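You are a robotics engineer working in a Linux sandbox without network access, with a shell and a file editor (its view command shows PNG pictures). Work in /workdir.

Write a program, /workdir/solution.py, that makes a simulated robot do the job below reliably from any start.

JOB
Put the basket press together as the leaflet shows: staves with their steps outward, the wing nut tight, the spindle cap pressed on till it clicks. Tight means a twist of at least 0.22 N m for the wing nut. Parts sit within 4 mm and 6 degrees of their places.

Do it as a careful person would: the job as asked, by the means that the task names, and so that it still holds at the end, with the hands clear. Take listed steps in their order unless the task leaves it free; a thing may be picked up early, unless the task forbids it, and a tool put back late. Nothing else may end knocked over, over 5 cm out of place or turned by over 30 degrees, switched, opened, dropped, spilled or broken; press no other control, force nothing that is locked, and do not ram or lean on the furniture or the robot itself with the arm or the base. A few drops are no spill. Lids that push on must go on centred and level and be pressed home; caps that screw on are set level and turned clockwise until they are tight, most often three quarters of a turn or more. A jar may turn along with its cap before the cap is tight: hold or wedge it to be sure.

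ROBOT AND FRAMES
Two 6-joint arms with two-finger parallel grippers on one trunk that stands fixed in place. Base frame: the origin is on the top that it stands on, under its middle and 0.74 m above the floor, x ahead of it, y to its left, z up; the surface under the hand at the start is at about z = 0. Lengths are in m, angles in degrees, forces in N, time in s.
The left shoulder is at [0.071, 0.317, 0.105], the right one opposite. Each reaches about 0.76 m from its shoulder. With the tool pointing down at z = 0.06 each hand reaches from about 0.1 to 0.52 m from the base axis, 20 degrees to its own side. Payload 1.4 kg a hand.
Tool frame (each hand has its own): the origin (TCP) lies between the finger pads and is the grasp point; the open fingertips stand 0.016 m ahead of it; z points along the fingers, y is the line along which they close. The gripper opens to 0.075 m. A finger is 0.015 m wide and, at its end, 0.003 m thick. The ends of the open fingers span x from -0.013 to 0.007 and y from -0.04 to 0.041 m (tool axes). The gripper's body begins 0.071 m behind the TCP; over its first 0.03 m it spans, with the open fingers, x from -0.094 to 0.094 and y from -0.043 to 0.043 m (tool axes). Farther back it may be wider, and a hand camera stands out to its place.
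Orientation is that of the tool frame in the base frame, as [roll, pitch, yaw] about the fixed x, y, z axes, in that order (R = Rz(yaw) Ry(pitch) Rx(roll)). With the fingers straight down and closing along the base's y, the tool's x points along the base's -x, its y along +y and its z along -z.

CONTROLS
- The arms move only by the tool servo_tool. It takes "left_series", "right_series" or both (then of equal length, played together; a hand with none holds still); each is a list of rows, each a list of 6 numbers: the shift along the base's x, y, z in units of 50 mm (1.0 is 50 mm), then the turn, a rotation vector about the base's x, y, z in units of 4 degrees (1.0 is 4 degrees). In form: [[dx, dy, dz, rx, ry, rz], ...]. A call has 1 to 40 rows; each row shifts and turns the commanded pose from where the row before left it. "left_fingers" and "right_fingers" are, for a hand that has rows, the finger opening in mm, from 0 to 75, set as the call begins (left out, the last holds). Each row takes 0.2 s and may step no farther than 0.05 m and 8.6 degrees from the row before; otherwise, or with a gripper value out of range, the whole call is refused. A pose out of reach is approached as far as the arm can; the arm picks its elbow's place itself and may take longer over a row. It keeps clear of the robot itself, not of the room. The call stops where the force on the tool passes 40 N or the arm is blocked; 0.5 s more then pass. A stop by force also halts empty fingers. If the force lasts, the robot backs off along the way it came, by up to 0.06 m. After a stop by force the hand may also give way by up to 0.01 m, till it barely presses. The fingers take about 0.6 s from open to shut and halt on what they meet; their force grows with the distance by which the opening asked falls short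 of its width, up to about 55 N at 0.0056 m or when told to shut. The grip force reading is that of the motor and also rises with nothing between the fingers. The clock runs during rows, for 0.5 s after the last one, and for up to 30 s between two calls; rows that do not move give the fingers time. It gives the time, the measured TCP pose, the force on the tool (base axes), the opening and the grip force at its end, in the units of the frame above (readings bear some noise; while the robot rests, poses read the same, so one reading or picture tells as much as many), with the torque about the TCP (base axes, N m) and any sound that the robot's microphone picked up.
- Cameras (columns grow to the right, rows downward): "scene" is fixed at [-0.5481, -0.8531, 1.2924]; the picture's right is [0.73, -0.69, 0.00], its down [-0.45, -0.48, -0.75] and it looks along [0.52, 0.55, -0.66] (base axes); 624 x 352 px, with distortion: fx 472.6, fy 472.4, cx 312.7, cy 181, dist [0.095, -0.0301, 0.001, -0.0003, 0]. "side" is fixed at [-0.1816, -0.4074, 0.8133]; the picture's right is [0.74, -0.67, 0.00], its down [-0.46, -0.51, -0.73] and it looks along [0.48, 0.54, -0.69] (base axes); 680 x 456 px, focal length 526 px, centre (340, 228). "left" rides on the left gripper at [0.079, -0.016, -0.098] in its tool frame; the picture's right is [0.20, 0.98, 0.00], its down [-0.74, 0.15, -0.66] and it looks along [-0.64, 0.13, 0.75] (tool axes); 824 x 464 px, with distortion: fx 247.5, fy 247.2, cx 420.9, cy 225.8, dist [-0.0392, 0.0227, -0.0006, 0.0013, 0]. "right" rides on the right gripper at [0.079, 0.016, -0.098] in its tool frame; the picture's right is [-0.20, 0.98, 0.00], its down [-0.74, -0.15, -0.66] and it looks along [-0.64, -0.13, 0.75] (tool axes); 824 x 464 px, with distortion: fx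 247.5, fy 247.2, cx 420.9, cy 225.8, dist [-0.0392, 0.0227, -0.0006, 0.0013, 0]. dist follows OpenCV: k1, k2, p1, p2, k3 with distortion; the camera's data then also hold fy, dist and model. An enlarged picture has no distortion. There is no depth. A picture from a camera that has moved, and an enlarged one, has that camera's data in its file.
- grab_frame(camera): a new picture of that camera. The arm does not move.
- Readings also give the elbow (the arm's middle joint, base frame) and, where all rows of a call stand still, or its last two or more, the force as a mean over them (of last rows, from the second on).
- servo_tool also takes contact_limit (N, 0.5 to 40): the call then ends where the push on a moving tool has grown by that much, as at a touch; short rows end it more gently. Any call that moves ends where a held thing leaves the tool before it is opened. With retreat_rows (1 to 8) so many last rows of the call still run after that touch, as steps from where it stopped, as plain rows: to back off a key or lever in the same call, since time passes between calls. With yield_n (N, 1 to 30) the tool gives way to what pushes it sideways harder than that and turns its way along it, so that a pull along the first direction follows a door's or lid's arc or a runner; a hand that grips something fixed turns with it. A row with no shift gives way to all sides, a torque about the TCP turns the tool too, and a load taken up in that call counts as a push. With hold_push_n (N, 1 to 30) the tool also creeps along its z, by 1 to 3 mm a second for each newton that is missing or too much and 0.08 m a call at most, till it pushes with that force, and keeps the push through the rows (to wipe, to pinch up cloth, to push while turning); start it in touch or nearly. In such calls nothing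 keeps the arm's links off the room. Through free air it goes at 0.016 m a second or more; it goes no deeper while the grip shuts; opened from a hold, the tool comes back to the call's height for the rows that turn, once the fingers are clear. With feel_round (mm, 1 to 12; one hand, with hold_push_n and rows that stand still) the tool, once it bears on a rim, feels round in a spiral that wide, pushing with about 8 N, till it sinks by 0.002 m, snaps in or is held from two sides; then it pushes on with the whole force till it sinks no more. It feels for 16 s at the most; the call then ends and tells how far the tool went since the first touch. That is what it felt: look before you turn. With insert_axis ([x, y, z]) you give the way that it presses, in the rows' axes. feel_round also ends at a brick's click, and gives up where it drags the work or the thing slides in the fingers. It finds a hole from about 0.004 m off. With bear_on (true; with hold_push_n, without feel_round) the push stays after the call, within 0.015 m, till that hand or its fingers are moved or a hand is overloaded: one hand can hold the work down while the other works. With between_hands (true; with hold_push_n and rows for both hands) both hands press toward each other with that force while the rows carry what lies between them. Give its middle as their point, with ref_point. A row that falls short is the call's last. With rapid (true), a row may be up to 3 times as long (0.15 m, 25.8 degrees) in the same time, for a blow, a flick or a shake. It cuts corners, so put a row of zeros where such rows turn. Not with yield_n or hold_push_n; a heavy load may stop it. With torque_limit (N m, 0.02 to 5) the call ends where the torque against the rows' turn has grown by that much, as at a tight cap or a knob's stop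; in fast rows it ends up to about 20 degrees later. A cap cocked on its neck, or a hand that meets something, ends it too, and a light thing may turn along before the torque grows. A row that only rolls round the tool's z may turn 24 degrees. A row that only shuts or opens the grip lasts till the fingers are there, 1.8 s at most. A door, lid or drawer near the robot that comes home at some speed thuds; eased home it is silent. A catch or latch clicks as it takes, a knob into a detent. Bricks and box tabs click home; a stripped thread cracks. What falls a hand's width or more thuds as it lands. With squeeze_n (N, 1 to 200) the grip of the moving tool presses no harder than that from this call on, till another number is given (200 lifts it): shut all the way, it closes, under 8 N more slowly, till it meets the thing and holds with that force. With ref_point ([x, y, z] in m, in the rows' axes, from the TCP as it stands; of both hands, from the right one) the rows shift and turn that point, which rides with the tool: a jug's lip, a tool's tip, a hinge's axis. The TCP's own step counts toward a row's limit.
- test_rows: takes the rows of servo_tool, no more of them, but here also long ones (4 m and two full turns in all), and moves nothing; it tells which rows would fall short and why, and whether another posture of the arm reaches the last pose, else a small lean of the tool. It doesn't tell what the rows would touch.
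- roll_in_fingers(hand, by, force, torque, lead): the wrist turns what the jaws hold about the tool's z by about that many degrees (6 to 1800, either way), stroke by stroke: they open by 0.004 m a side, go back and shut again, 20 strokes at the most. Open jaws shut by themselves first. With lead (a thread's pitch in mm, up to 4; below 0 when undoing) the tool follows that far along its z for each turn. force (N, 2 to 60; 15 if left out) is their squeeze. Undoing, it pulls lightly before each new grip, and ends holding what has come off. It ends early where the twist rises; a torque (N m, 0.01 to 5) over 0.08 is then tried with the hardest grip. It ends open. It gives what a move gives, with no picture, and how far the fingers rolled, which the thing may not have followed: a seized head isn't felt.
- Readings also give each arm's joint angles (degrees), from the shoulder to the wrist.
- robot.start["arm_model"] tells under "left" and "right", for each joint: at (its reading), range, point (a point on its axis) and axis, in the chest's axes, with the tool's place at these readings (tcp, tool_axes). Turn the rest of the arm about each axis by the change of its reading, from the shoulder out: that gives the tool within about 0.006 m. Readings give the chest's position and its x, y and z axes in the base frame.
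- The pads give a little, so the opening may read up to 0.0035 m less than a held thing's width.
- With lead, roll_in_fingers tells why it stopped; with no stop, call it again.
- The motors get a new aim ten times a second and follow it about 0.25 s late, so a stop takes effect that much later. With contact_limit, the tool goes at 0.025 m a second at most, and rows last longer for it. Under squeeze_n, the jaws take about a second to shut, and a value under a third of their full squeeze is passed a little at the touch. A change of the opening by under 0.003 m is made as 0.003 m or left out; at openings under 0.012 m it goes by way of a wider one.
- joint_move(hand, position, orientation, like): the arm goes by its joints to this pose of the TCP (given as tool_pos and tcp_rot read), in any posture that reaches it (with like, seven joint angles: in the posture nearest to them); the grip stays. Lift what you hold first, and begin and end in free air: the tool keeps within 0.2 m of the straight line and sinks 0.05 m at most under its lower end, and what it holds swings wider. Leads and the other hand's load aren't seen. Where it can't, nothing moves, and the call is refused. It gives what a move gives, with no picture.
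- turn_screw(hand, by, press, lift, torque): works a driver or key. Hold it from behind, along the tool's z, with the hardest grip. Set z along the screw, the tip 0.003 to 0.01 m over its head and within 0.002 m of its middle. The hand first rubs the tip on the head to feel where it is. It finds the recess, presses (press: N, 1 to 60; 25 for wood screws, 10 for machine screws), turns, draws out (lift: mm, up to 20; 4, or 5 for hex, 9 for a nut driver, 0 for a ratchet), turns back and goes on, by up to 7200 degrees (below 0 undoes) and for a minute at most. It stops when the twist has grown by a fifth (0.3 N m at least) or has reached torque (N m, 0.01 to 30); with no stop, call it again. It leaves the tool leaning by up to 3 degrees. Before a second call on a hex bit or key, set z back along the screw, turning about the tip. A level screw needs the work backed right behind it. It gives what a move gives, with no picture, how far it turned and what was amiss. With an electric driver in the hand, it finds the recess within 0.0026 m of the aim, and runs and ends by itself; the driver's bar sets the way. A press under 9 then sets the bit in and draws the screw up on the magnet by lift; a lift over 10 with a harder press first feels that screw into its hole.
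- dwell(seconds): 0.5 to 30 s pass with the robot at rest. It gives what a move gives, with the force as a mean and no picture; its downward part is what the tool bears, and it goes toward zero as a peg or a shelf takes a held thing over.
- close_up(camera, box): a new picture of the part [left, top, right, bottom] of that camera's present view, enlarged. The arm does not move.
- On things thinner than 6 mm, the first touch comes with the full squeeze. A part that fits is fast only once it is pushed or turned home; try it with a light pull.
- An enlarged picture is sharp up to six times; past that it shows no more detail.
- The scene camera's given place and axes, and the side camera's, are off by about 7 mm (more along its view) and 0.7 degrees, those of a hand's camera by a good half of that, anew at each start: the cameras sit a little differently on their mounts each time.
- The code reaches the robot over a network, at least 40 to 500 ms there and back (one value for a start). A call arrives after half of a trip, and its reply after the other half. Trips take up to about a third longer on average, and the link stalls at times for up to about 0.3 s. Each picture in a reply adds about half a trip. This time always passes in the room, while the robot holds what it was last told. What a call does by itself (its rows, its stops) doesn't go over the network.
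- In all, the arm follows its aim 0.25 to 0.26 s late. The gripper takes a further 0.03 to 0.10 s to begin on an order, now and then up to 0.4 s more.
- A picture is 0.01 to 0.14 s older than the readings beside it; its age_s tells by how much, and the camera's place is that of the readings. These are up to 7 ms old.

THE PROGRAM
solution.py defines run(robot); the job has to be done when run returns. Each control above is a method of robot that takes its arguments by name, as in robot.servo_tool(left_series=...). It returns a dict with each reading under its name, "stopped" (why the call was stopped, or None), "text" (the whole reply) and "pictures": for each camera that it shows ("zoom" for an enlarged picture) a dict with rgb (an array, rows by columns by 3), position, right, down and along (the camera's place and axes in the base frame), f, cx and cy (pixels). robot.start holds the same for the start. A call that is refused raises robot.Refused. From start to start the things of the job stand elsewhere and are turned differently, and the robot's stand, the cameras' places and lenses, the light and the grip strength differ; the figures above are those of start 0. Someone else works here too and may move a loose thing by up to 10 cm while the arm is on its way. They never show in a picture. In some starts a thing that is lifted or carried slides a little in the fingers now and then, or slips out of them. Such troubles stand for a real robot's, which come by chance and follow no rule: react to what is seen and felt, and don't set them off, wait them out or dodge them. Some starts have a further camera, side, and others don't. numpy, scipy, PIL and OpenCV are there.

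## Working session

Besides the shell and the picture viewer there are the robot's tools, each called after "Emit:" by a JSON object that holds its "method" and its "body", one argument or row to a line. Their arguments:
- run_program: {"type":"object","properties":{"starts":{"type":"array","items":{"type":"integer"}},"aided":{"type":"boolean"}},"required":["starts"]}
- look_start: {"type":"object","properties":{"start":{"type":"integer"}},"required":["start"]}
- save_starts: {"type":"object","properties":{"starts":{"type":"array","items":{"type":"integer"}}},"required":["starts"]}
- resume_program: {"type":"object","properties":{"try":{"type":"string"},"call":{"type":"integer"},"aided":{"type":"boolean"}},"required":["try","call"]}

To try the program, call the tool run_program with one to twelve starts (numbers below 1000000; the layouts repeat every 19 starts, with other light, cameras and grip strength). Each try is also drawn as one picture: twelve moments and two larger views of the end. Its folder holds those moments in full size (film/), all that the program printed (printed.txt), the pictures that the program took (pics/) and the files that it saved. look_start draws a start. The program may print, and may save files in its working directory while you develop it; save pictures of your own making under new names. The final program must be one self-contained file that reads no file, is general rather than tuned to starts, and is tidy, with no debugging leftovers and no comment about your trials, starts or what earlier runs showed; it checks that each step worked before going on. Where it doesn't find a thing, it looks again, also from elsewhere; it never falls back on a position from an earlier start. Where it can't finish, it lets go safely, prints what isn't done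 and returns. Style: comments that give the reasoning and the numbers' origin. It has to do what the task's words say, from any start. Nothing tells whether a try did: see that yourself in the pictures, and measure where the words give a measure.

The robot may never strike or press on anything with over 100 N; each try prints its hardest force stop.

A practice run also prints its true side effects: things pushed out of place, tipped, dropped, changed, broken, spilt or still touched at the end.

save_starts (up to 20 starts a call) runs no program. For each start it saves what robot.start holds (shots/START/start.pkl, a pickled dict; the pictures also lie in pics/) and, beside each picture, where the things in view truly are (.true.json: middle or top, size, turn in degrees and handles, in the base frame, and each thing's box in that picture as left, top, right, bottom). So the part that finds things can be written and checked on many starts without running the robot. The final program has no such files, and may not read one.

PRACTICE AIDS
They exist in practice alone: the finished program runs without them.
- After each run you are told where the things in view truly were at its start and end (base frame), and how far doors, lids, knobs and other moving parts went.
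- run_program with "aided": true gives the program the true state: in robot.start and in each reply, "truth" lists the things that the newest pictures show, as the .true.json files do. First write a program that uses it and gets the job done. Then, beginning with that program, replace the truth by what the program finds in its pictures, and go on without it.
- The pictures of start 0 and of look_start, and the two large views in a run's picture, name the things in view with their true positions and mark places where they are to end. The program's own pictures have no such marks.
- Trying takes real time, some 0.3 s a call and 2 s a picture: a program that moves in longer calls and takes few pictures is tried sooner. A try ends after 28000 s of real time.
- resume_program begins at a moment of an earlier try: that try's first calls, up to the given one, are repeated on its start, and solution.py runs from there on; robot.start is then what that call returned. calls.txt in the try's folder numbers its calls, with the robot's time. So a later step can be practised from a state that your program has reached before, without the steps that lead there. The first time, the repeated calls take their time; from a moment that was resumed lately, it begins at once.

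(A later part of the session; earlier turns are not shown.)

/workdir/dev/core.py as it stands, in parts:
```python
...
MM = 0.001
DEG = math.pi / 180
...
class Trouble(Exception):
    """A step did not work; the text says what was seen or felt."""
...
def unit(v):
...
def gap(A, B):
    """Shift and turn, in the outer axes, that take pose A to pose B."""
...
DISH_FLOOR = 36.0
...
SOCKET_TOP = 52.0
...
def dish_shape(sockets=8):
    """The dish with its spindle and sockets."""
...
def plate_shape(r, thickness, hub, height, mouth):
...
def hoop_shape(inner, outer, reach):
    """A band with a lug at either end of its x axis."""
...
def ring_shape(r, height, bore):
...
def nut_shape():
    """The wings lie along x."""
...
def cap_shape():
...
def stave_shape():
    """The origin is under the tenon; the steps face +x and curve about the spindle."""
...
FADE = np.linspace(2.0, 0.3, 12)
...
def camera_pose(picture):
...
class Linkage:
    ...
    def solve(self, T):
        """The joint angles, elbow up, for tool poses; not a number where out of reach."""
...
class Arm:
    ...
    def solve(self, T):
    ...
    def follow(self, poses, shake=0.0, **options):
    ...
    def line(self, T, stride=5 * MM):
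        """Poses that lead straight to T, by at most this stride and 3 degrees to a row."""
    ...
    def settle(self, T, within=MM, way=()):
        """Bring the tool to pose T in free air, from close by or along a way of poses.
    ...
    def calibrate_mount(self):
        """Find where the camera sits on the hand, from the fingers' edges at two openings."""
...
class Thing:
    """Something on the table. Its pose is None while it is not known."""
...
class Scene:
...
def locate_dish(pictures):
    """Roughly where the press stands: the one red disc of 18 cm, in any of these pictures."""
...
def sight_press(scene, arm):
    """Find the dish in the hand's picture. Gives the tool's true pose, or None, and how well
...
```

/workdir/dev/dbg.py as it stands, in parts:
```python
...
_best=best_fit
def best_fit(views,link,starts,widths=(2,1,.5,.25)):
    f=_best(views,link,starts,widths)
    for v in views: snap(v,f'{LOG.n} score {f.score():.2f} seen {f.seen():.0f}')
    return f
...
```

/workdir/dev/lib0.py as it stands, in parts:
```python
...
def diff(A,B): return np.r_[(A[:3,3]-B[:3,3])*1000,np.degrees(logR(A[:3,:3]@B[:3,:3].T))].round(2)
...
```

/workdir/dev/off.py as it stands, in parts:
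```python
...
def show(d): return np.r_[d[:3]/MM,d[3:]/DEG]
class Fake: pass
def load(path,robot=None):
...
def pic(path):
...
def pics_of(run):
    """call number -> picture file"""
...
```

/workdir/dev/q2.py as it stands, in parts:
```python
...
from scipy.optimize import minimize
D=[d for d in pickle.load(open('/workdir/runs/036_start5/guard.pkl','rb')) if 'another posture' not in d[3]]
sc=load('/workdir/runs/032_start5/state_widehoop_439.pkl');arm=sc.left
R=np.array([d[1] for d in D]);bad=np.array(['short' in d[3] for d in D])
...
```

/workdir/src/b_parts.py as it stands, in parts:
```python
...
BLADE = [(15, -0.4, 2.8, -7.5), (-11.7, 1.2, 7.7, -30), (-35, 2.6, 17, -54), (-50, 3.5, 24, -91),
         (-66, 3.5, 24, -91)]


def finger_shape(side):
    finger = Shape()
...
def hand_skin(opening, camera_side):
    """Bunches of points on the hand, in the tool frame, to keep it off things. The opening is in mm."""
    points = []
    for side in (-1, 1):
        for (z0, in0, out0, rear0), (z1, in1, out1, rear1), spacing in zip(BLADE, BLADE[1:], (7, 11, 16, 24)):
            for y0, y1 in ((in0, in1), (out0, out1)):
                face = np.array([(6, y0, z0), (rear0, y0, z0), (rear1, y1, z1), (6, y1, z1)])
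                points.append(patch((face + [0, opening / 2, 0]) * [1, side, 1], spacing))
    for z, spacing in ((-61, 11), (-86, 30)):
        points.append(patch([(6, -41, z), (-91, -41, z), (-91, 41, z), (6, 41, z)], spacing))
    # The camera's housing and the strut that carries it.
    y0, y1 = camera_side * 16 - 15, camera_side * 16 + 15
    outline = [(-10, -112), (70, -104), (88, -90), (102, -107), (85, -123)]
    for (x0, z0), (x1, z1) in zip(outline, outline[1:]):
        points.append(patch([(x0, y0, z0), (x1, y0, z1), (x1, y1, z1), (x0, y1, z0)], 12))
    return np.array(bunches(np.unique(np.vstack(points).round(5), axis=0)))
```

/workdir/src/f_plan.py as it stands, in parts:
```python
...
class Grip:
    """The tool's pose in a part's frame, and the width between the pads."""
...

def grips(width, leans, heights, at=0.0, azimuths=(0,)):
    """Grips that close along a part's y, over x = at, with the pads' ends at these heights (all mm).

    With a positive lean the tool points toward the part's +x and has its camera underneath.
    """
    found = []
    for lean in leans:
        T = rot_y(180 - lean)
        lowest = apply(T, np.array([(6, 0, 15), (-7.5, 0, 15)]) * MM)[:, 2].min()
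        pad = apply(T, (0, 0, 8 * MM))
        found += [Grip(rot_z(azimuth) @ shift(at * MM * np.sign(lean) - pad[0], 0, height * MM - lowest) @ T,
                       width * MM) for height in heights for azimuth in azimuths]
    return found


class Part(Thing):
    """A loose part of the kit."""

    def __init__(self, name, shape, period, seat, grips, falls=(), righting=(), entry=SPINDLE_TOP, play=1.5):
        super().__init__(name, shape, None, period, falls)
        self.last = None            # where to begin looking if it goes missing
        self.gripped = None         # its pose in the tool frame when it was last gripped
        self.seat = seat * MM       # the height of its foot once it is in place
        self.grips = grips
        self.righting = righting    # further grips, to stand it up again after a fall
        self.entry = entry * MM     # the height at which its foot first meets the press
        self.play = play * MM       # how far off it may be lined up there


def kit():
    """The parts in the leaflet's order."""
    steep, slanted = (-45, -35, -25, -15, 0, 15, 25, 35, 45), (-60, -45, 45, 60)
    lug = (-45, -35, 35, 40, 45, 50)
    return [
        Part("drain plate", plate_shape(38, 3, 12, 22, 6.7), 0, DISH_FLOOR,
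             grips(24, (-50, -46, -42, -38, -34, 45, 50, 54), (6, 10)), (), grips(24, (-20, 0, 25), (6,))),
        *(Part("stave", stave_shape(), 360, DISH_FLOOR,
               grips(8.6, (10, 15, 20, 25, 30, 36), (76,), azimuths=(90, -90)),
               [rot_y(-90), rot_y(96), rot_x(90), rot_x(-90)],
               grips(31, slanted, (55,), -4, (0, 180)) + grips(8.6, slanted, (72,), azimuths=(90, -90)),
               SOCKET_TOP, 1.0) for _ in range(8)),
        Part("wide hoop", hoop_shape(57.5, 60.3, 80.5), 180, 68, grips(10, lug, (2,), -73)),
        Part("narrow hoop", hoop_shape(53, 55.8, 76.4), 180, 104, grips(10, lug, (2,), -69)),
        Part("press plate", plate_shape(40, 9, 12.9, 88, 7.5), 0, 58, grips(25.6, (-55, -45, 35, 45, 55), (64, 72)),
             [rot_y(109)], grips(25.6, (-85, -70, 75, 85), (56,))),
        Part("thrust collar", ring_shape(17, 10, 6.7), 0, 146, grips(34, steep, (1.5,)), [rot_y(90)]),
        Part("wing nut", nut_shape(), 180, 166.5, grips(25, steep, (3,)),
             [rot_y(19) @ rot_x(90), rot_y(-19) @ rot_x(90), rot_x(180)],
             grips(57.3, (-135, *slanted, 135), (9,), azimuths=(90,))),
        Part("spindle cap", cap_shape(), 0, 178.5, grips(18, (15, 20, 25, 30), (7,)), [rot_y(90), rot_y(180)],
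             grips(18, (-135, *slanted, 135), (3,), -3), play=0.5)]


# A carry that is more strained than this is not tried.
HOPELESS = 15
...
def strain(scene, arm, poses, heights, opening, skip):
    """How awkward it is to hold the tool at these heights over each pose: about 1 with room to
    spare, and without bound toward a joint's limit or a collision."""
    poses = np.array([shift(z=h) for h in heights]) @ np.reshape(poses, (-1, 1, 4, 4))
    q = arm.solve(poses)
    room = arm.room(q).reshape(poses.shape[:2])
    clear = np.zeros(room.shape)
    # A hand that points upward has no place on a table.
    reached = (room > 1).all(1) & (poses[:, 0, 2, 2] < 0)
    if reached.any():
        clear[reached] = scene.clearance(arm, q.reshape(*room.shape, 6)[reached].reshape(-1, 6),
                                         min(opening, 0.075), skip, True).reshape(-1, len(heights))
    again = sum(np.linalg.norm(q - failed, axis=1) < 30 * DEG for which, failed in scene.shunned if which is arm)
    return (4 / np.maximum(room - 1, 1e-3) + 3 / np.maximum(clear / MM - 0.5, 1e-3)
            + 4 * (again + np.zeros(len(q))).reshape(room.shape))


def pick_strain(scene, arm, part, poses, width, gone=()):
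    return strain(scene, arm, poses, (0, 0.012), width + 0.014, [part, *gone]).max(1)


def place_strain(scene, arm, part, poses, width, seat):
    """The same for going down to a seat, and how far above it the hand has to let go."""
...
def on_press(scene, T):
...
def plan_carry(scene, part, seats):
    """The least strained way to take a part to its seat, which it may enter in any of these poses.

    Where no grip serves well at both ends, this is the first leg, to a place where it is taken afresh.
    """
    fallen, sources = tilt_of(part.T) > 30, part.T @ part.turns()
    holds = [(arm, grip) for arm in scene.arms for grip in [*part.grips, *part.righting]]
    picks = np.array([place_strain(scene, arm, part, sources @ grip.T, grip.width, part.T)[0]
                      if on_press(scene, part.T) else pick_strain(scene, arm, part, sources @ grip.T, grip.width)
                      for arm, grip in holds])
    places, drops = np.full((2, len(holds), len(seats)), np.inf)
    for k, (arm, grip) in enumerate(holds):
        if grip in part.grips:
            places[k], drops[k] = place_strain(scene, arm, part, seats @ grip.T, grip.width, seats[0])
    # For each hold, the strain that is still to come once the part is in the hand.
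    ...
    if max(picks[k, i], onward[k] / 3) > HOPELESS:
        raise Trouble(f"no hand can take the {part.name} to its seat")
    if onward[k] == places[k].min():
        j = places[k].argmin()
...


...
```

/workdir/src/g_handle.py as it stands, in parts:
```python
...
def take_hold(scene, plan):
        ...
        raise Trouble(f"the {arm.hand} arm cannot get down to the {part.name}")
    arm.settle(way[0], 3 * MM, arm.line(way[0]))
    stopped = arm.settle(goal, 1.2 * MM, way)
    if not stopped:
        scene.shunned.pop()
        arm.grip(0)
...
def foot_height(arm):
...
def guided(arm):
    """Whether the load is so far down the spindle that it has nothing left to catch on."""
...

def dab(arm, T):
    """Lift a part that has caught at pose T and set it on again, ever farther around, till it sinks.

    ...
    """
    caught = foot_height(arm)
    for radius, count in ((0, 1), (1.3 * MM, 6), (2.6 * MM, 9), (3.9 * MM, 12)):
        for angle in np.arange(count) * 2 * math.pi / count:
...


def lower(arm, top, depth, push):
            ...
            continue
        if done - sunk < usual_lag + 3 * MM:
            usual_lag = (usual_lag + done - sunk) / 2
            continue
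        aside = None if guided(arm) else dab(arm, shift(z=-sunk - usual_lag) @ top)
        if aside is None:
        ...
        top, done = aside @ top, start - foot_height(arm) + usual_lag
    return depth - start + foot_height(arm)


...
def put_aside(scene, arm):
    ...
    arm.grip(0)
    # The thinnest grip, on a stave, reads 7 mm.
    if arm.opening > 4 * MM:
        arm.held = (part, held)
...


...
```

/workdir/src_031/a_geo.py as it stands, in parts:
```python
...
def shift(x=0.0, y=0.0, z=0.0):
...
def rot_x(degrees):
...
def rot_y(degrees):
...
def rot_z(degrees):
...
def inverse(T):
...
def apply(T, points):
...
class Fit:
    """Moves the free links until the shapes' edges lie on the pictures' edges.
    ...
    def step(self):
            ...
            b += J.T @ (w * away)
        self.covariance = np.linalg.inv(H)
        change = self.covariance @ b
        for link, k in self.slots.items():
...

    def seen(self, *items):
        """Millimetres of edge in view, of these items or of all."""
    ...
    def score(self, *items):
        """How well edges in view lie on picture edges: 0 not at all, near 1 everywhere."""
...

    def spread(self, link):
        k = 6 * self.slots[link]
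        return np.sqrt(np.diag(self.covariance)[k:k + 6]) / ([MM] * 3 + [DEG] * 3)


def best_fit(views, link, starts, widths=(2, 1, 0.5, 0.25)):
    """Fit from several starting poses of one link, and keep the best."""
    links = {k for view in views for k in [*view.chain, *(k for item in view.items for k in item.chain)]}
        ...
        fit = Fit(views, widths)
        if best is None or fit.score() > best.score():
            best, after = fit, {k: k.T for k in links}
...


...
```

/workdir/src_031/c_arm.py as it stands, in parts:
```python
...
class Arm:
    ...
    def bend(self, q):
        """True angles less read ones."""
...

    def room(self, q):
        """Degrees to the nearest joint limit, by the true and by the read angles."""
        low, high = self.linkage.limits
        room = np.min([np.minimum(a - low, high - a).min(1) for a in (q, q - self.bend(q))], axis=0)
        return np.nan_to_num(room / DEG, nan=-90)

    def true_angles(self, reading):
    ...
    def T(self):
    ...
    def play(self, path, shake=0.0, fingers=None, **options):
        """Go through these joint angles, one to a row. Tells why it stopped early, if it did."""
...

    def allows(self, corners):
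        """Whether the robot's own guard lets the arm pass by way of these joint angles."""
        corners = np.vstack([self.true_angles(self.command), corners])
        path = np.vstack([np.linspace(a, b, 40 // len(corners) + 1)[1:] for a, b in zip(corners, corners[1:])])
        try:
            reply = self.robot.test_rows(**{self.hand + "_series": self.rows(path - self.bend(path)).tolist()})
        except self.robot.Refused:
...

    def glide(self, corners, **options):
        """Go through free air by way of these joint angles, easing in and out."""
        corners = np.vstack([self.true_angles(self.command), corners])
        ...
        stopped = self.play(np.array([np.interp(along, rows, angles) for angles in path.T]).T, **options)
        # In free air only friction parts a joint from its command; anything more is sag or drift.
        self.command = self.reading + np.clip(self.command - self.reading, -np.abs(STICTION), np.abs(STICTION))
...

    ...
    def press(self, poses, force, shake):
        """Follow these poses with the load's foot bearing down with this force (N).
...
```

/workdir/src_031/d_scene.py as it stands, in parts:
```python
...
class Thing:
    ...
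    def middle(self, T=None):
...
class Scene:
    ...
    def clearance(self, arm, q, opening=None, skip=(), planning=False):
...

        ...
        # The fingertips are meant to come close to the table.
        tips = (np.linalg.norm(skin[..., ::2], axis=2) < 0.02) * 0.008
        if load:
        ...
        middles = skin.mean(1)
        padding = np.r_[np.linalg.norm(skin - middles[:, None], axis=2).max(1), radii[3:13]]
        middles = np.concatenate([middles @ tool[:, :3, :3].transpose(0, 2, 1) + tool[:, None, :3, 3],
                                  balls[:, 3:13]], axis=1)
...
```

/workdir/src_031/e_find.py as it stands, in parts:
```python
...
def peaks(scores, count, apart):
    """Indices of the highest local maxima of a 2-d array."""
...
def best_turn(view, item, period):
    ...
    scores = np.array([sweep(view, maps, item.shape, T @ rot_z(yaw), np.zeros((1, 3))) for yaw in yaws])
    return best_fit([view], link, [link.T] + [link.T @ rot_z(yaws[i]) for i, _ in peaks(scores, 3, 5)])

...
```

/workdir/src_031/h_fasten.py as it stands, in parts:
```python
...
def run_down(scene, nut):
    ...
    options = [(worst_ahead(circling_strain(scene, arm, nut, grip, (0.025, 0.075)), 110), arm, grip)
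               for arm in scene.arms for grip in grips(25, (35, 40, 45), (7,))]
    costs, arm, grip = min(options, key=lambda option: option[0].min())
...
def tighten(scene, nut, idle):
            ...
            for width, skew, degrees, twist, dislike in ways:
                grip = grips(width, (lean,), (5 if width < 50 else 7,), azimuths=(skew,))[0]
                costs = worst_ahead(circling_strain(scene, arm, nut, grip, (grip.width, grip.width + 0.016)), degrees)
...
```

```bash
cd /workdir; cp -r src src_036; cd dev; cat > q3.py <<'E'
from off import *
D=[d for d in pickle.load(open('/workdir/runs/036_start5/guard.pkl','rb'))]
sc=load('/workdir/runs/032_start5/state_widehoop_439.pkl');arm=sc.left
print(arm.linkage.limits/DEG, sc.right.linkage.limits/DEG)
R=np.array([d[1] for d in D]);bad=np.array(['short' in d[3] for d in D])
i=np.argsort(-R[:,2])[:25]
for k in i: print(R[k]/DEG,bad[k],D[k][3][:150].replace('\n',' '))
E
python3 q3.py; grep -n "TROUBLE" -B6 ../runs/032_start5/printed.txt | cut -c1-260 | head -60
```

```text
[[-173.    -88.02   20.    -74.25  -88.   -118.  ]
 [ 148.    117.98  161.27  101.75   88.    118.  ]] [[-148.    -87.99   20.    -74.25  -88.   -118.  ]
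 [ 173.    118.01  161.23  101.75   88.    118.  ]]
[-26.16 -55.23 159.22  21.65 -20.24  -8.77] False every row is in reach
[ -39.32  -33.64  158.5    42.3    47.2  -104.32] True left hand would fall short: row 4 (row 4: the arm would meet the robot's body; short by 0.043 m and 10.0 degrees; no clear posture reaches the last po
[ 57.39 -58.97 158.31  29.44  -2.06   4.29] True left hand would fall short: row 3, 4 (row 3: the arm would meet the robot's body; short by 0.026 m and 3.0 degrees; no clear posture reaches the last 
[ 19.73 -48.77 157.63  19.77  -4.36   2.1 ] False every row is in reach
[ -0.09 -29.37 156.37  41.64 -42.53 113.11] False every row is in reach
[ 15.55 -49.56 155.51  30.4  -29.62 -21.13] False every row is in reach
[ 62.29 -62.64 154.86  38.31  21.88  22.72] True left hand would fall short: row 3, 4 (row 3: the arm would meet the robot's body; short by 0.029 m and 2.0 degrees; no clear posture reaches the last 
[-50.06 -29.9  154.64  46.65 -40.9  108.98] False every row is in reach
[-124.57  -26.72  154.61   41.54  -47.37  109.15] True left hand would fall short: row 4 (row 4: the arm would meet the robot's body; short by 0.064 m and 34.0 degrees; no clear posture reaches the last po
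[ 95.35 -33.95 153.89  12.8   30.02  29.87] True left hand would fall short: row 4 (row 4: the arm would meet the robot's body; short by 0.048 m and 5.0 degrees; another posture of the arm reaches th
[  -8.02  -44.89  153.88   62.     28.   -106.07] True left hand would fall short: row 4 (row 4: the arm would meet the robot's body; short by 0.017 m and 5.0 degrees; no clear posture reaches the last pos
[  8.03 -45.72 153.42  42.08 -54.87 -48.69] False every row is in reach
[ 16.91 -52.73 153.31  50.28 -44.59 -45.18] False every row is in reach
[-85.64 -64.44 153.08  46.31 -18.04 -11.79] True left hand would fall short: row 3, 4 (row 3: the arm would meet the robot's body; short by 0.062 m and 14.0 degrees; no clear posture reaches the last
[-67.28 -39.54 153.05  13.32  20.09  18.81] False every row is in reach
[-60.1  -35.38 152.37   5.26 -19.59  -7.23] False every row is in reach
[ 43.1  -29.77 152.35   2.3    1.79   6.68] False every row is in reach
[ 94.48 -37.83 151.75  19.56   3.58   9.83] True left hand would fall short: row 4 (row 4: the arm would meet the robot's body; short by 0.061 m and 9.0 degrees; no clear posture reaches the last pos
[ 64.6  -24.23 151.55  -1.94 -15.23  -4.58] False every row is in reach
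[ -40.6   -13.79  151.41   32.75   47.79 -100.06] False every row is in reach
[-20.45 -35.66 151.17  35.82  46.8   56.37] False every row is in reach
[-140.87  -29.43  151.1    51.53  -38.73  105.86] True left hand would fall short: row 4 (row 4: the arm would meet the robot's body; short by 0.079 m and 42.0 degrees; no clear posture reaches the last po
[ 82.29 -42.73 150.89  22.62  -1.62   4.91] True left hand would fall short: row 4 (row 4: the arm would meet the robot's body; short by 0.045 m and 7.0 degrees; no clear posture reaches the last pos
[-100.94  -50.54  150.83   40.96  -39.03  -32.92] True left hand would fall short: row 4 (row 4: the arm would meet the robot's body; short by 0.057 m and 11.0 degrees; no clear posture reaches the last po
[-117.93  -51.35  150.56   59.58  -47.62  -57.32] True left hand would fall short: row 4 (row 4: the arm would meet the robot's body; short by 0.056 m and 15.0 degrees; no clear posture reaches the last po
28- view 6 right [414.79   2.43 271.08]
29-  spot press plate 0.56 530 [ 414.84 -270.84   45.34] 0 1 True
30-saved drainplate 138
31-[138 260s] plan drain plate left lean -34 strain 3.9 drop 10 yaws 48 -151  cpu 96
32-  inspect drain plate 0.57 324 [-1.58 -1.72  1.34 -0.35  0.33 -0.  ]
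33-  gripped drain plate 22.0 [-0.8  -0.24 -0.88  0.19  0.28  0.13]
34:  [165] TROUBLE the left arm finds no free way
--
226-saved widehoop 439
227-[439 955s] plan wide hoop right lean 40 strain 1.3 drop 0 yaws 76 89  cpu 150
228-  inspect wide hoop 0.62 1098 [-0.97 -0.35  1.78  0.04  0.22  0.12]
229-  [448] text: right hand out of reach, approached as far as the arm can: row 4 (row 4: the arm would meet the robot's body; short by 0.009 m and 1.0 degrees)
230-  gripped wide hoop 26.2 [-0.09  2.16 26.75 -0.07  0.06  0.01]
231-  [450] text: right hand out of reach, approached as far as the arm can: row 1 (row 1: the arm would meet the robot's body; short by 0.027 m and 0.0 degrees)
232:  [450] TROUBLE the fingers did not close on the wide hoop: out of reach
--
236-  spot wide hoop 0.64 1304 [161.32   7.63   6.7 ] 76 0 True
237-[456 984s] plan wide hoop right lean 40 strain 5.2 drop 0 yaws 76 89  cpu 155
238-  inspect wide hoop 0.61 1116 [-1.15  1.42 -0.21  0.08  0.24  0.41]
239-  [464] text: right hand out of reach, approached as far as the arm can: row 4 (row 4: the arm would meet the robot's body; short by 0.009 m and 1.0 degrees)
240-  gripped wide hoop 26.2 [ 0.3   1.01 26.92 -0.24  0.19 -0.27]
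241-  [466] text: right hand out of reach, approached as far as the arm can: row 1 (row 1: the arm would meet the robot's body; short by 0.027 m and 0.0 degrees)
242:  [466] TROUBLE the fingers did not close on the wide hoop: out of reach
--
244-saved widehoop 468
245- view 0 left [209.66 -68.69 316.7 ]
246-  spot wide hoop 0.6 1263 [160.29   7.56   6.98] 75 0 True
247-[472 1014s] plan wide hoop left lean 35 strain 6.0 drop 0 yaws -105 -90 STAGE [ 210. -120.    0.] tilt 0 cpu 160
248-  inspect wide hoop 0.65 1084 [ 0.87 -0.24  0.28 -0.19  0.01  0.68]
249-  gripped wide hoop 26.2 [ 2.27 -4.57  6.12 -1.22 -0.31 -0.1 ]
250:  [482] TROUBLE the fingers did not close on the wide hoop: something holds it back
--
254-  spot wide hoop 0.65 1294 [160.39   5.85   6.86] -104 0 True
255-[488 1052s] plan wide hoop right lean 40 strain 9.2 drop 0 yaws 76 89  cpu 166
256-  inspect wide hoop 0.6 1132 [ 0.37  1.43 -0.4   0.1   0.19  0.16]
257-  [496] text: right hand out of reach, approached as far as the arm can: row 4 (row 4: the arm would meet the robot's body; short by 0.009 m and 1.0 degrees)
258-  gripped wide hoop 26.2 [-0.28  1.7  27.06 -0.15  0.16 -0.17]
259-  [498] text: right hand out of reach, approached as far as the arm can: row 1 (row 1: the arm would meet the robot's body; short by 0.027 m and 0.0 degrees)
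260:  [498] TROUBLE the fingers did not close on the wide hoop: out of reach
--
262-saved widehoop 500
263- view 0 right [164.6  -81.84 332.38]
264-  spot wide hoop 0.57 1256 [160.3    8.72   5.93] 76 0 True
265-[504 1082s] plan wide hoop left lean 35 strain 10.0 drop 0 yaws -104 -90 STAGE [ 210. -120.    0.] tilt 0 cpu 171
266-  inspect wide hoop 0.66 1071 [ 0.56 -3.13  1.18 -0.24  0.04  0.06]
267-  gripped wide hoop 26.2 [ 1.37 -3.81  5.27 -1.11  0.01 -0.22]
268:  [516] TROUBLE the fingers did not close on the wide hoop: something holds it back
--
272-  spot wide hoop 0.58 1276 [160.49   4.21   5.71] 76 0 True
273-[522 1125s] plan wide hoop right lean 40 strain 13.2 drop 0 yaws 76 89  cpu 177
274-  inspect wide hoop 0.6 1101 [0.03 0.89 0.77 0.06 0.27 0.09]
275-  [528] text: right hand out of reach, approached as far as the arm can: row 4 (row 4: the arm would meet the robot's body; short by 0.009 m and 1.0 degrees)
276-  gripped wide hoop 26.2 [-0.55  1.2  28.11  0.18 -0.08  0.06]
277-  [530] text: right hand out of reach, approached as far as the arm can: row 1 (row 1: the arm would meet the robot's body; short by 0.028 m and 0.0 degrees)
278:  [530] TROUBLE the fingers did not close on the wide hoop: out of reach
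```

```bash
cd /workdir/src; python3 - <<'E'
import re
def sub(f,a,b,n=1):
    s=open(f).read(); assert s.count(a)>=1,(f,a); assert n!=1 or s.count(a)==1,(f,a,s.count(a)); open(f,'w').write(s.replace(a,b))
# A
sub('b_parts.py','''         (-66, 3.5, 24, -91)]
''','''         (-66, 3.5, 24, -91)]
# The fingertips touch the table this far ahead of the TCP, a little before the blade that shows.
TIP = 18.5
''')
sub('b_parts.py','''    points = []
    for side in (-1, 1):
        for (z0, in0, out0, rear0), (z1, in1, out1, rear1), spacing in zip(BLADE, BLADE[1:], (7, 11, 16, 24)):''','''    points, blade = [], [(TIP, *BLADE[0][1:]), *BLADE[1:]]
    for side in (-1, 1):
        for (z0, in0, out0, rear0), (z1, in1, out1, rear1), spacing in zip(blade, blade[1:], (7, 11, 16, 24)):''')
sub('d_scene.py','axis=2) < 0.02) * 0.008','axis=2) < 0.022) * 0.008')
sub('f_plan.py','np.array([(6, 0, 15), (-7.5, 0, 15)])','np.array([(6, 0, TIP), (-7.5, 0, TIP)])')
# B
sub('c_arm.py','''    def room(self, q):
        """Degrees to the nearest joint limit, by the true and by the read angles."""
        low, high = self.linkage.limits
        room = np.min([np.minimum(a - low, high - a).min(1) for a in (q, q - self.bend(q))], axis=0)
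        return np.nan_to_num(room / DEG, nan=-90)
''','''    def guard(self, readings):
        """How far the hand is from where the robot's own guard would stop it: near the arm's foot,
        or with the camera near the upper arm. These zones are as test_rows tells them, to some 5 mm."""
        frames = self.linkage.frames(readings)
        spots = np.array([(-22, 0, -48), (-42, 0, -55), (-61, 0, -62), (80, 17 * np.sign(self.mount[1, 3]), -116)])
        spots = spots * MM @ frames[6][:, :3, :3].transpose(0, 2, 1) + frames[6][:, None, :3, 3]
        outside = np.maximum(np.abs(spots - self.linkage.foot * (1, 1, 0)) - (0.004, 0.07, 0.037), 0)
        off_foot = (np.linalg.norm(outside, axis=2) - (0.089, 0.089, 0.089, 0.056)).min(1)
        x, y, z = ((spots[:, 3] - frames[1][:, :3, 3])[:, None] @ frames[1][:, :3, :3])[:, 0].T
        return np.minimum(off_foot, np.linalg.norm([x, y, np.minimum(z, 0)], axis=0) - 0.064)

    def room(self, q):
        """Degrees to the nearest joint limit, by the true and by the read angles, or to the guard."""
        (low, high), readings = self.linkage.limits, q - self.bend(q)
        room = np.min([np.minimum(a - low, high - a).min(1) for a in (q, readings)], axis=0) / DEG
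        return np.nan_to_num(np.minimum(room, 2 + self.guard(readings) / (3 * MM)), nan=-90)
''')
sub('c_arm.py','''    def allows(self, corners):
        """Whether the robot's own guard lets the arm pass by way of these joint angles."""
        corners = np.vstack([self.true_angles(self.command), corners])
        path = np.vstack([np.linspace(a, b, 40 // len(corners) + 1)[1:] for a, b in zip(corners, corners[1:])])
        try:
''','''    def paced(self, corners, pace):
        """Joint angles by way of these corners. Given how many steps of 4 cm or 7 degrees that
        way takes, the function pace gives the length of each row, in any unit."""
        corners = np.vstack([self.true_angles(self.command), corners])
        path = np.vstack([np.linspace(a, b, 25) for a, b in zip(corners, corners[1:])])
        tool = self.frames(path)[-1]
        swing = Rotation.from_matrix(tool[1:, :3, :3] @ tool[:-1, :3, :3].transpose(0, 2, 1)).magnitude()
        swing = np.maximum(swing, np.abs(np.diff(path, axis=0)).max(1))
        stride = np.linalg.norm(np.diff(tool[:, :3, 3], axis=0), axis=1)
        steps = np.r_[0, np.cumsum(np.maximum(stride / 0.04, swing / (7 * DEG)))]
        along = np.cumsum(pace(steps[-1]))
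        return np.array([np.interp(along / along[-1] * steps[-1], steps, angles) for angles in path.T]).T

    def allows(self, corners):
        """Whether the robot's own guard lets the arm pass by way of these joint angles."""
        # The test overlooks a shortfall of 3 mm in each row, so the rows have to be long.
        path = self.paced(corners, lambda steps: np.ones(min(int(1.5 * steps) + 1, 40)))
        try:
''')
s=open('c_arm.py').read()
a=s.index('        corners = np.vstack([self.true_angles(self.command), corners])',s.index('def glide'));b=s.index('        # In free air only friction')
s=s[:a]+'''        def pace(steps):
            rows = np.arange(int(steps * (1.5 if self.held else 1)) + 4)
            return np.minimum(np.minimum(rows, rows[::-1]) + 1, 4)

        stopped = self.play(self.paced(corners, pace), **options)
'''+s[b:]
s=s.replace('"""Go through free air by way of these joint angles, easing in and out."""','"""Go through free air by way of these joint angles, easing in and out, and slower with a load."""')
open('c_arm.py','w').write(s)
sub('f_plan.py','''    again = sum(np.linalg.norm(q - failed, axis=1) < 30 * DEG for which, failed in scene.shunned if which is arm)
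    return (4 / np.maximum(room - 1, 1e-3) + 3 / np.maximum(clear / MM - 0.5, 1e-3)
            + 4 * (again + np.zeros(len(q))).reshape(room.shape))
''','''    cost = 4 / np.maximum(room - 1, 1e-3) + 3 / np.maximum(clear / MM - 0.5, 1e-3)
    for failed in (angles for which, angles in scene.shunned if which is arm):
        apart = np.nan_to_num(np.linalg.norm(q - failed, axis=1)).reshape(room.shape) / DEG
        cost += 5 * np.exp(-(apart / 15) ** 2) + 1.5 * np.exp(-(apart / 40) ** 2)
    return cost
''')
sub('f_plan.py','''def pick_strain(scene, arm, part, poses, width, gone=()):
    return strain(scene, arm, poses, (0, 0.012), width + 0.014, [part, *gone]).max(1)
''','''def pick_strain(scene, arm, part, poses, width, gone=(), rise=0.0):
    """The same for taking a part up, where it may have to rise so far to come off the press."""
    return strain(scene, arm, poses, np.arange(0, rise + 0.013, 0.012), width + 0.014, [part, *gone]).max(1)
''')
sub('f_plan.py','''    picks = np.array([place_strain(scene, arm, part, sources @ grip.T, grip.width, part.T)[0]
                      if on_press(scene, part.T) else pick_strain(scene, arm, part, sources @ grip.T, grip.width)
                      for arm, grip in holds])
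''','''    rise = max(part.entry - part.T[2, 3], 0) * on_press(scene, part.T)
    picks = np.array([pick_strain(scene, arm, part, sources @ grip.T, grip.width, (), rise) for arm, grip in holds])
''')
sub('f_plan.py','''        raise Trouble(f"no hand can take the {part.name} to its seat")
''','''        # It is looked for afresh, and what failed before gets another chance.
        part.last, part.T, scene.shunned = part.middle(), None, []
        raise Trouble(f"no hand can take the {part.name} to its seat")
''')
# D
sub('d_scene.py','''radii[3:13]]
        middles = np.concatenate''','''radii[3:13] + 0.01]
        middles = np.concatenate''')
E
grep -n "padding" d_scene.py
```

```text
95:        padding = np.r_[np.linalg.norm(skin - middles[:, None], axis=2).max(1), radii[3:13] + 0.01]
101:            row, k = np.nonzero(np.maximum(thing.low - local, local - thing.high).max(2) - padding < least[:, None])
103:                bound = thing.shape.distance(local[row, k]) - padding[k]
104:                np.minimum.at(least, row, bound + np.where(k < len(skin), 2 * padding[k], 0))
```

```bash
cd /workdir/src; cat > /workdir/dev/ed.py <<'E'
def sub(f,a,b,n=1):
    f='/workdir/src/'+f
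    s=open(f).read(); assert s.count(a)>=1,(f,a); assert n!=1 or s.count(a)==1,(f,a,s.count(a)); open(f,'w').write(s.replace(a,b))
def cut(f,a,b,new):
    """replace from the start of a up to (not including) b"""
    f='/workdir/src/'+f
    s=open(f).read(); assert s.count(a)==1,(f,a,s.count(a)); i=s.index(a); j=s.index(b,i+1) if b else len(s); open(f,'w').write(s[:i]+new+s[j:])
E
cd ../dev; python3 - <<'E'
from ed import *
cut('f_plan.py','def grips(','class Part(','''def grips(width, leans, heights, at=0.0, azimuths=(0,), aside=0.0):
    """Grips that close along a part's y, over x = at and y = aside, with the fingertips at these
    heights (all mm).

    With a positive lean the tool points toward the part's +x and has its camera underneath.
    """
    found = []
    for lean in leans:
        T = rot_y(180 - lean)
        lowest = apply(T, np.array([(6, 0, TIP), (-7.5, 0, TIP)]))[:, 2].min()
        x = at * np.sign(lean) - apply(T, (0, 0, 8))[0]
        found += [Grip(rot_z(azimuth) @ shift(x * MM, aside * MM, (height - lowest) * MM) @ T, width * MM)
                  for height in heights for azimuth in azimuths]
    return found


''')
sub('f_plan.py','falls=(), righting=(),','falls=(), spare=(),')
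sub('f_plan.py','''        self.righting = righting    # further grips, to stand it up again after a fall
''','''        self.spare = spare          # further grips, to move it to a better place or stand it up again
''')
sub('f_plan.py','*part.righting','*part.spare')
cut('f_plan.py','def kit():','# A carry that is more','''def hoop(name, inner, seat):
    """Over the staves a hoop has to be held by a lug; on the table its band will do too."""
    band = [grip for side in (-1, 1)
            for grip in grips(2.8, (-15, 10, 35), (3,), azimuths=(-50, 0, 50), aside=side * (inner + 1.4))]
    return Part(name, hoop_shape(inner, inner + 2.8, inner + 23.2), 180, seat,
                grips(10, (-45, -35, 35, 40, 45, 50), (2,), -inner - 18.2), (), band)


def kit():
    """The parts in the leaflet's order."""
    steep, slanted = (-45, -35, -25, -15, 0, 15, 25, 35, 45), (-60, -45, 45, 60)
    return [
        Part("drain plate", plate_shape(38, 3, 12, 22, 6.7), 0, DISH_FLOOR,
             grips(24, (-50, -46, -42, -38, -34, 45, 50, 54), (6, 9)), (), grips(24, (-20, 0, 25), (6,))),
        *(Part("stave", stave_shape(), 360, DISH_FLOOR,
               grips(8.6, (10, 15, 20, 25, 30, 36), (73,), azimuths=(90, -90)),
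               [rot_y(-90), rot_y(96), rot_x(90), rot_x(-90)],
               grips(31, slanted, (53,), -4, (0, 180)) + grips(8.6, slanted, (70,), azimuths=(90, -90)),
               SOCKET_TOP, 1.0) for _ in range(8)),
        hoop("wide hoop", 57.5, 68),
        hoop("narrow hoop", 53, 104),
        Part("press plate", plate_shape(40, 9, 12.9, 88, 7.5), 0, 58, grips(25.6, (-55, -45, 35, 45, 55), (62, 70)),
             [rot_y(109)], grips(25.6, (-85, -70, -20, 0, 20, 75, 85), (56,))),
        Part("thrust collar", ring_shape(17, 10, 6.7), 0, 146, grips(34, steep, (2,), -3), [rot_y(90)]),
        Part("wing nut", nut_shape(), 180, 166.5, grips(25, steep, (3,)),
             [rot_y(19) @ rot_x(90), rot_y(-19) @ rot_x(90), rot_x(180)],
             grips(57.3, (-135, -60, *steep[::2], 60, 135), (9,), azimuths=(90,))
             + grips(25, steep[2::2], (3,), azimuths=(-20, 20))),
        Part("spindle cap", cap_shape(), 0, 178.5, grips(18, (15, 20, 25, 30), (4,)), [rot_y(90), rot_y(180)],
             grips(18, (-135, -60, *steep[::2], 60, 135), (4,), -3), play=0.5)]


''')
sub('h_fasten.py','grips(25, (35, 40, 45), (7,))','grips(25, (35, 40, 45), (4.5,))')
sub('h_fasten.py','(5 if width < 50 else 7,)','(3 if width < 50 else 4.5,)')
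# take_hold
sub('g_handle.py','''    arm.settle(way[0], 3 * MM, arm.line(way[0]))
    stopped = arm.settle(goal, 1.2 * MM, way)
    if not stopped:
''','''    arm.settle(way[-3], 1.5 * MM, arm.line(way[0]) + way[1:-2])
    stopped = arm.settle(goal, 1.2 * MM, way[-2:])
    short = arm.T[2, 3] - goal[2, 3]
    if stopped and MM < short < 6 * MM:
        # The fingertips have met the table a little early; pressing on it pushes them aside.
        goal = shift(z=short + 0.7 * MM) @ goal
        stopped = arm.settle(goal, 1.5 * MM)
    if not stopped:
''')
# E, G
sub('g_handle.py','def dab(arm, T):','def dab(arm, T, rings):')
sub('g_handle.py','((0, 1), (1.3 * MM, 6), (2.6 * MM, 9), (3.9 * MM, 12)):','((0, 1), (1.3 * MM, 6), (2.6 * MM, 9), (3.9 * MM, 12))[:rings + 1]:')
sub('g_handle.py','''        if done - sunk < usual_lag + 3 * MM:
''','''        # A bore that rubs on the spindle makes the hand lag more.
        if done - sunk < usual_lag + (6 if guided(arm) else 3) * MM:
''')
sub('g_handle.py','''None if guided(arm) else dab(arm, shift(z=-sunk - usual_lag) @ top)''','''dab(arm, shift(z=-sunk - usual_lag) @ top, 1 if guided(arm) else 3)''')
sub('g_handle.py','''    return depth - start + foot_height(arm)
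''','''    sunk = start - foot_height(arm)
    # Pushing folds the wrist and slides the load along, so it is led back under where it began.
    arm.follow([shift(z=-sunk) @ top] * 7, np.r_[FADE[::2], 0])
    return depth - sunk
''')
sub('g_handle.py','''    # The thinnest grip, on a stave, reads 7 mm.
    if arm.opening > 4 * MM:''','''    # A grip on a stave reads 7 mm. A hoop's band is too thin to tell, so it counts as held.
    if arm.opening > 4 * MM or "hoop" in part.name and abs(inverse(held)[1, 3]) > 0.02:''')
# F
sub('a_geo.py','''    def spread(self, link):
        k = 6 * self.slots[link]
        return np.sqrt(np.diag(self.covariance)[k:k + 6]) / ([MM] * 3 + [DEG] * 3)
''','''    def evidence(self):
        """Millimetres of edge borne out beyond chance. Unlike the score, it gains nothing from hiding."""
        return self.seen() * (self.score() - 0.25)
''')
sub('a_geo.py','''def best_fit(views, link, starts, widths=(2, 1, 0.5, 0.25)):
    """Fit from several starting poses of one link, and keep the best."""''','''def best_fit(views, link, starts, widths=(2, 1, 0.5, 0.25), worth=Fit.score, margin=0):
    """Fit from several starting poses of one link, and keep the best; a later one has to win by the margin."""''')
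sub('a_geo.py','fit.score() > best.score():','worth(fit) > worth(best) + margin:')
sub('e_find.py','''    return best_fit([view], link, [link.T] + [link.T @ rot_z(yaws[i]) for i, _ in peaks(scores, 3, 5)])''','''    starts = [link.T] + [link.T @ rot_z(yaws[i]) for i, _ in peaks(scores, 3, 5)]
    return best_fit([view], link, starts, worth=Fit.evidence, margin=8)''')
sub('a_geo.py','self.covariance = np.linalg.inv(H)\n        change = self.covariance @ b','change = np.linalg.solve(H, b)')
E
grep -n "spread(" ../src/*.py; sed -i 's/^def best_fit(views,link,starts,widths=(2,1,.5,.25)):/def best_fit(views,link,starts,*a,**k):/; s/f=_best(views,link,starts,widths)/f=_best(views,link,starts,*a,**k)/' dbg.py; grep -n "_best" dbg.py; ./mk.sh dev/dbg.py; cat p3.py; ls ../runs/032_start12 | head -30; head -40 ../runs/032_start12/printed.txt; head -30 ../runs/032_start12/calls.txt | cut -c1-150
```

```text
29:_best=best_fit
31:    f=_best(views,link,starts,*a,**k)
from fake import *
seed=int(sys.argv[1])
for s in map(int,sys.argv[2:]):
    sc=setup(s,seed);P=sc.press.T;parts=sc.parts;loose=parts[1:9];seats=[P@rot_z(45*k)@shift(.0475,0,.036) for k in range(8)]
    Z={0:36,9:68,10:104,11:58,12:146,13:166,14:174};out=f'{s}: ';t0=time.time()
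    for n in range(15):
        try:
            st='plan'
            plan=plan_stave(sc,loose,seats) if 1<=n<=8 else plan_carry(sc,parts[n],P@shift(z=Z[n]*MM)@rot_z(90),parts[0].turns() if n==13 else None)
            if plan is None: out+=f'[{n} noplan] ';continue
            sc.robot.width=plan.part.width;st='pick';pick(sc,plan);st='place';place(sc,plan)
            out+=f'{plan.arm.hand[0]}{lean(plan.grip):.0f} '
        except Trouble as e:
            a=plan.arm;out+=f'[{n} {st} {str(e)[-12:]} c{sc.clearance(a,a.q)[0]/MM:.0f}] ';a.held=None;plan.part.T=plan.seat;a.reading=a.command=parked(a);sc.robot.T[a.hand]=a.linkage.frames(a.reading[None])[-1][0]
        if n==13: parts[13].T=shift(z=-.01)@parts[13].T
        if 1<=n<=8: loose.remove(plan.part);seats=[S for S in seats if S is not plan.seat]
    print(out,f'{time.time()-t0:.0f}s rows',sc.robot.rows,flush=True)
calls.txt
film
film.png
pics
printed.txt
solution.py
v0016_001.jpg
v0016_002.jpg
v0017_003.jpg
v0017_004.jpg
v0020_005.jpg
v0020_006.jpg
v0023_007.jpg
v0023_008.jpg
v0026_009.jpg
v0026_010.jpg
v0029_011.jpg
v0029_012.jpg
v0032_013.jpg
v0032_014.jpg
v0035_015.jpg
v0035_016.jpg
v0038_017.jpg
v0038_018.jpg
v0041_019.jpg
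v0041_020.jpg
v0044_021.jpg
v0044_022.jpg
v0047_023.jpg
v0047_024.jpg
  [68] TROUBLE the left camera does not make out the press
Stopping, since the left camera does not make out the press. Not done: fitting the drain plate, fitting the staves, fitting the wide hoop, fitting the narrow hoop, fitting the press plate, fitting the thrust collar, fitting the wing nut, tightening the wing nut, fitting the spindle cap
                                                                                                                                                                                                                                                                                                                                                                                                                                                                                                                                                                                                                                                                                                                                                                                                                                                                                                                                                                                                                                                                                                                                                                                                                                                                                                                                                                                                                                                                                                                                                                                                                                                                                                                                                                                                                                                                                                                                                                                                                                                                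                                                                                                                                                                                                                                                                                                                                                                                                                                                                                                                                     125s cpu 44 ['68:left camera does not make out the press']
1 3.5 s servo_tool
2 6.9 s servo_tool
3 7.0 s test_rows
4 10.6 s servo_tool
5 10.6 s grab_frame
6 10.8 s test_rows
7 13.2 s servo_tool
8 13.2 s grab_frame
9 13.4 s test_rows
10 16.8 s servo_tool
11 17.1 s test_rows
12 22.3 s servo_tool
13 24.1 s servo_tool
14 24.1 s close_up
15 26.0 s servo_tool
16 26.1 s close_up
17 26.6 s close_up
18 29.2 s test_rows
19 37.2 s servo_tool
20 37.2 s close_up
21 39.8 s test_rows
22 41.8 s servo_tool
23 41.9 s close_up
24 44.3 s test_rows
25 46.5 s servo_tool
26 46.6 s close_up
27 49.1 s test_rows
28 51.9 s servo_tool
29 52.0 s close_up
30 54.6 s test_rows
```

```bash
cd /workdir/dev; cat > h1.py <<'E'
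from off import *
def prep(s,run='032'):
    st=pickle.load(open(f'/workdir/shots/{s}/start.pkl','rb'));r=Fake();r.start=st;sc=Scene(r);arm=sc.left
    P=pics_of(f'{run}_start{s}');ks=sorted(P);nom=arm.mount.copy()
    pics={k:pic(P[k]) for k in ks[:22]}
    zoom=[k for k in pics if 'dist' not in pics[k]]
    wide=[p for n,p in st['pictures'].items() if n in('scene','side')]+[pics[k] for k in ks[:2]]
    place=locate_dish(wide)
    def at(k):
        arm.reading=arm.command=arm.linkage.solve((camera_pose(pics[k])@inverse(nom))[None])[0]
    at(zoom[0]);it=iter(zoom[:2]);arm.picture=lambda *a,**k:pics[next(it)]
    def grip(o): arm.opening=o
    arm.grip=grip;print(s,arm.calibrate_mount(),place)
    return sc,arm,place,pics,zoom[2:],at
if __name__=='__main__':
  _b=core.best_fit
  def bf(*a,**k):
    f=_b(*a,**k);print(f' {f.score():.2f}/{f.seen():.0f}',end='');return f
  for s in map(int,sys.argv[1:]):
    core.best_fit=_b
    sc,arm,place,pics,zoom,at=prep(s);core.best_fit=bf
    for k in zoom[:(18 if s==12 else 3)]:
        sc.press=Thing('press',dish_shape(),shift(*place));sc.things=sc.things[:3]+[sc.press];at(k);arm.picture=lambda *a,**kw:pics[k];t=time.time()
        T,v=sight_press(sc,arm);print(' ->',k,None if T is None else show(gap(arm.T,T)),f'{time.time()-t:.1f}s',flush=True)
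E
python3 h1.py 12
```

```text
12 True [0.39 0.12]
 0.36/1700 0.41/3153 -> 17 None 2.4s
 0.38/1656 0.35/3094 -> 20 None 2.2s
 0.33/1780 0.28/3282 -> 23 None 2.0s
 0.28/1372 0.39/2874 -> 26 None 1.9s
 0.31/1780 0.57/3530 -> 29 [13.5  -2.8  -6.11  0.9   4.32 -0.  ] 2.5s
 0.32/1701 0.34/3286 -> 32 None 2.4s
 0.32/1678 0.29/3276 -> 35 None 2.2s
 0.31/1740 0.32/3231 -> 38 None 2.2s
 0.29/1671 0.29/3274 -> 41 None 2.1s
 0.31/1712 0.65/3062 -> 44 [ 18.7   -0.54 -18.26   0.14   4.97   0.  ] 2.2s
 0.40/1668 0.36/3225 -> 47 None 2.2s
 0.20/1694 0.27/3435 -> 50 None 2.1s
 0.23/1590 0.25/3150 -> 53 None 1.9s
 0.29/1545 0.25/3270 -> 56 None 2.2s
 0.44/1948 0.64/3700 -> 59 [ 20.61 -10.24 -12.95   2.16   4.34   0.  ] 2.5s
 0.45/1358 0.36/2818 -> 62 None 2.0s
 0.31/1413 0.27/3054 -> 65 None 2.1s
 0.26/1875 0.24/3597 -> 68 None 2.3s
```

```bash
cd /workdir/dev; R=../runs/032_start12; python3 mont.py ../pics/m.png 2 1 0 $R/v0017_003.jpg $R/v0017_004.jpg $R/v0029_011.jpg $R/v0029_012.jpg $R/v0044_021.jpg $R/v0044_022.jpg
```

```text
(no output)
```

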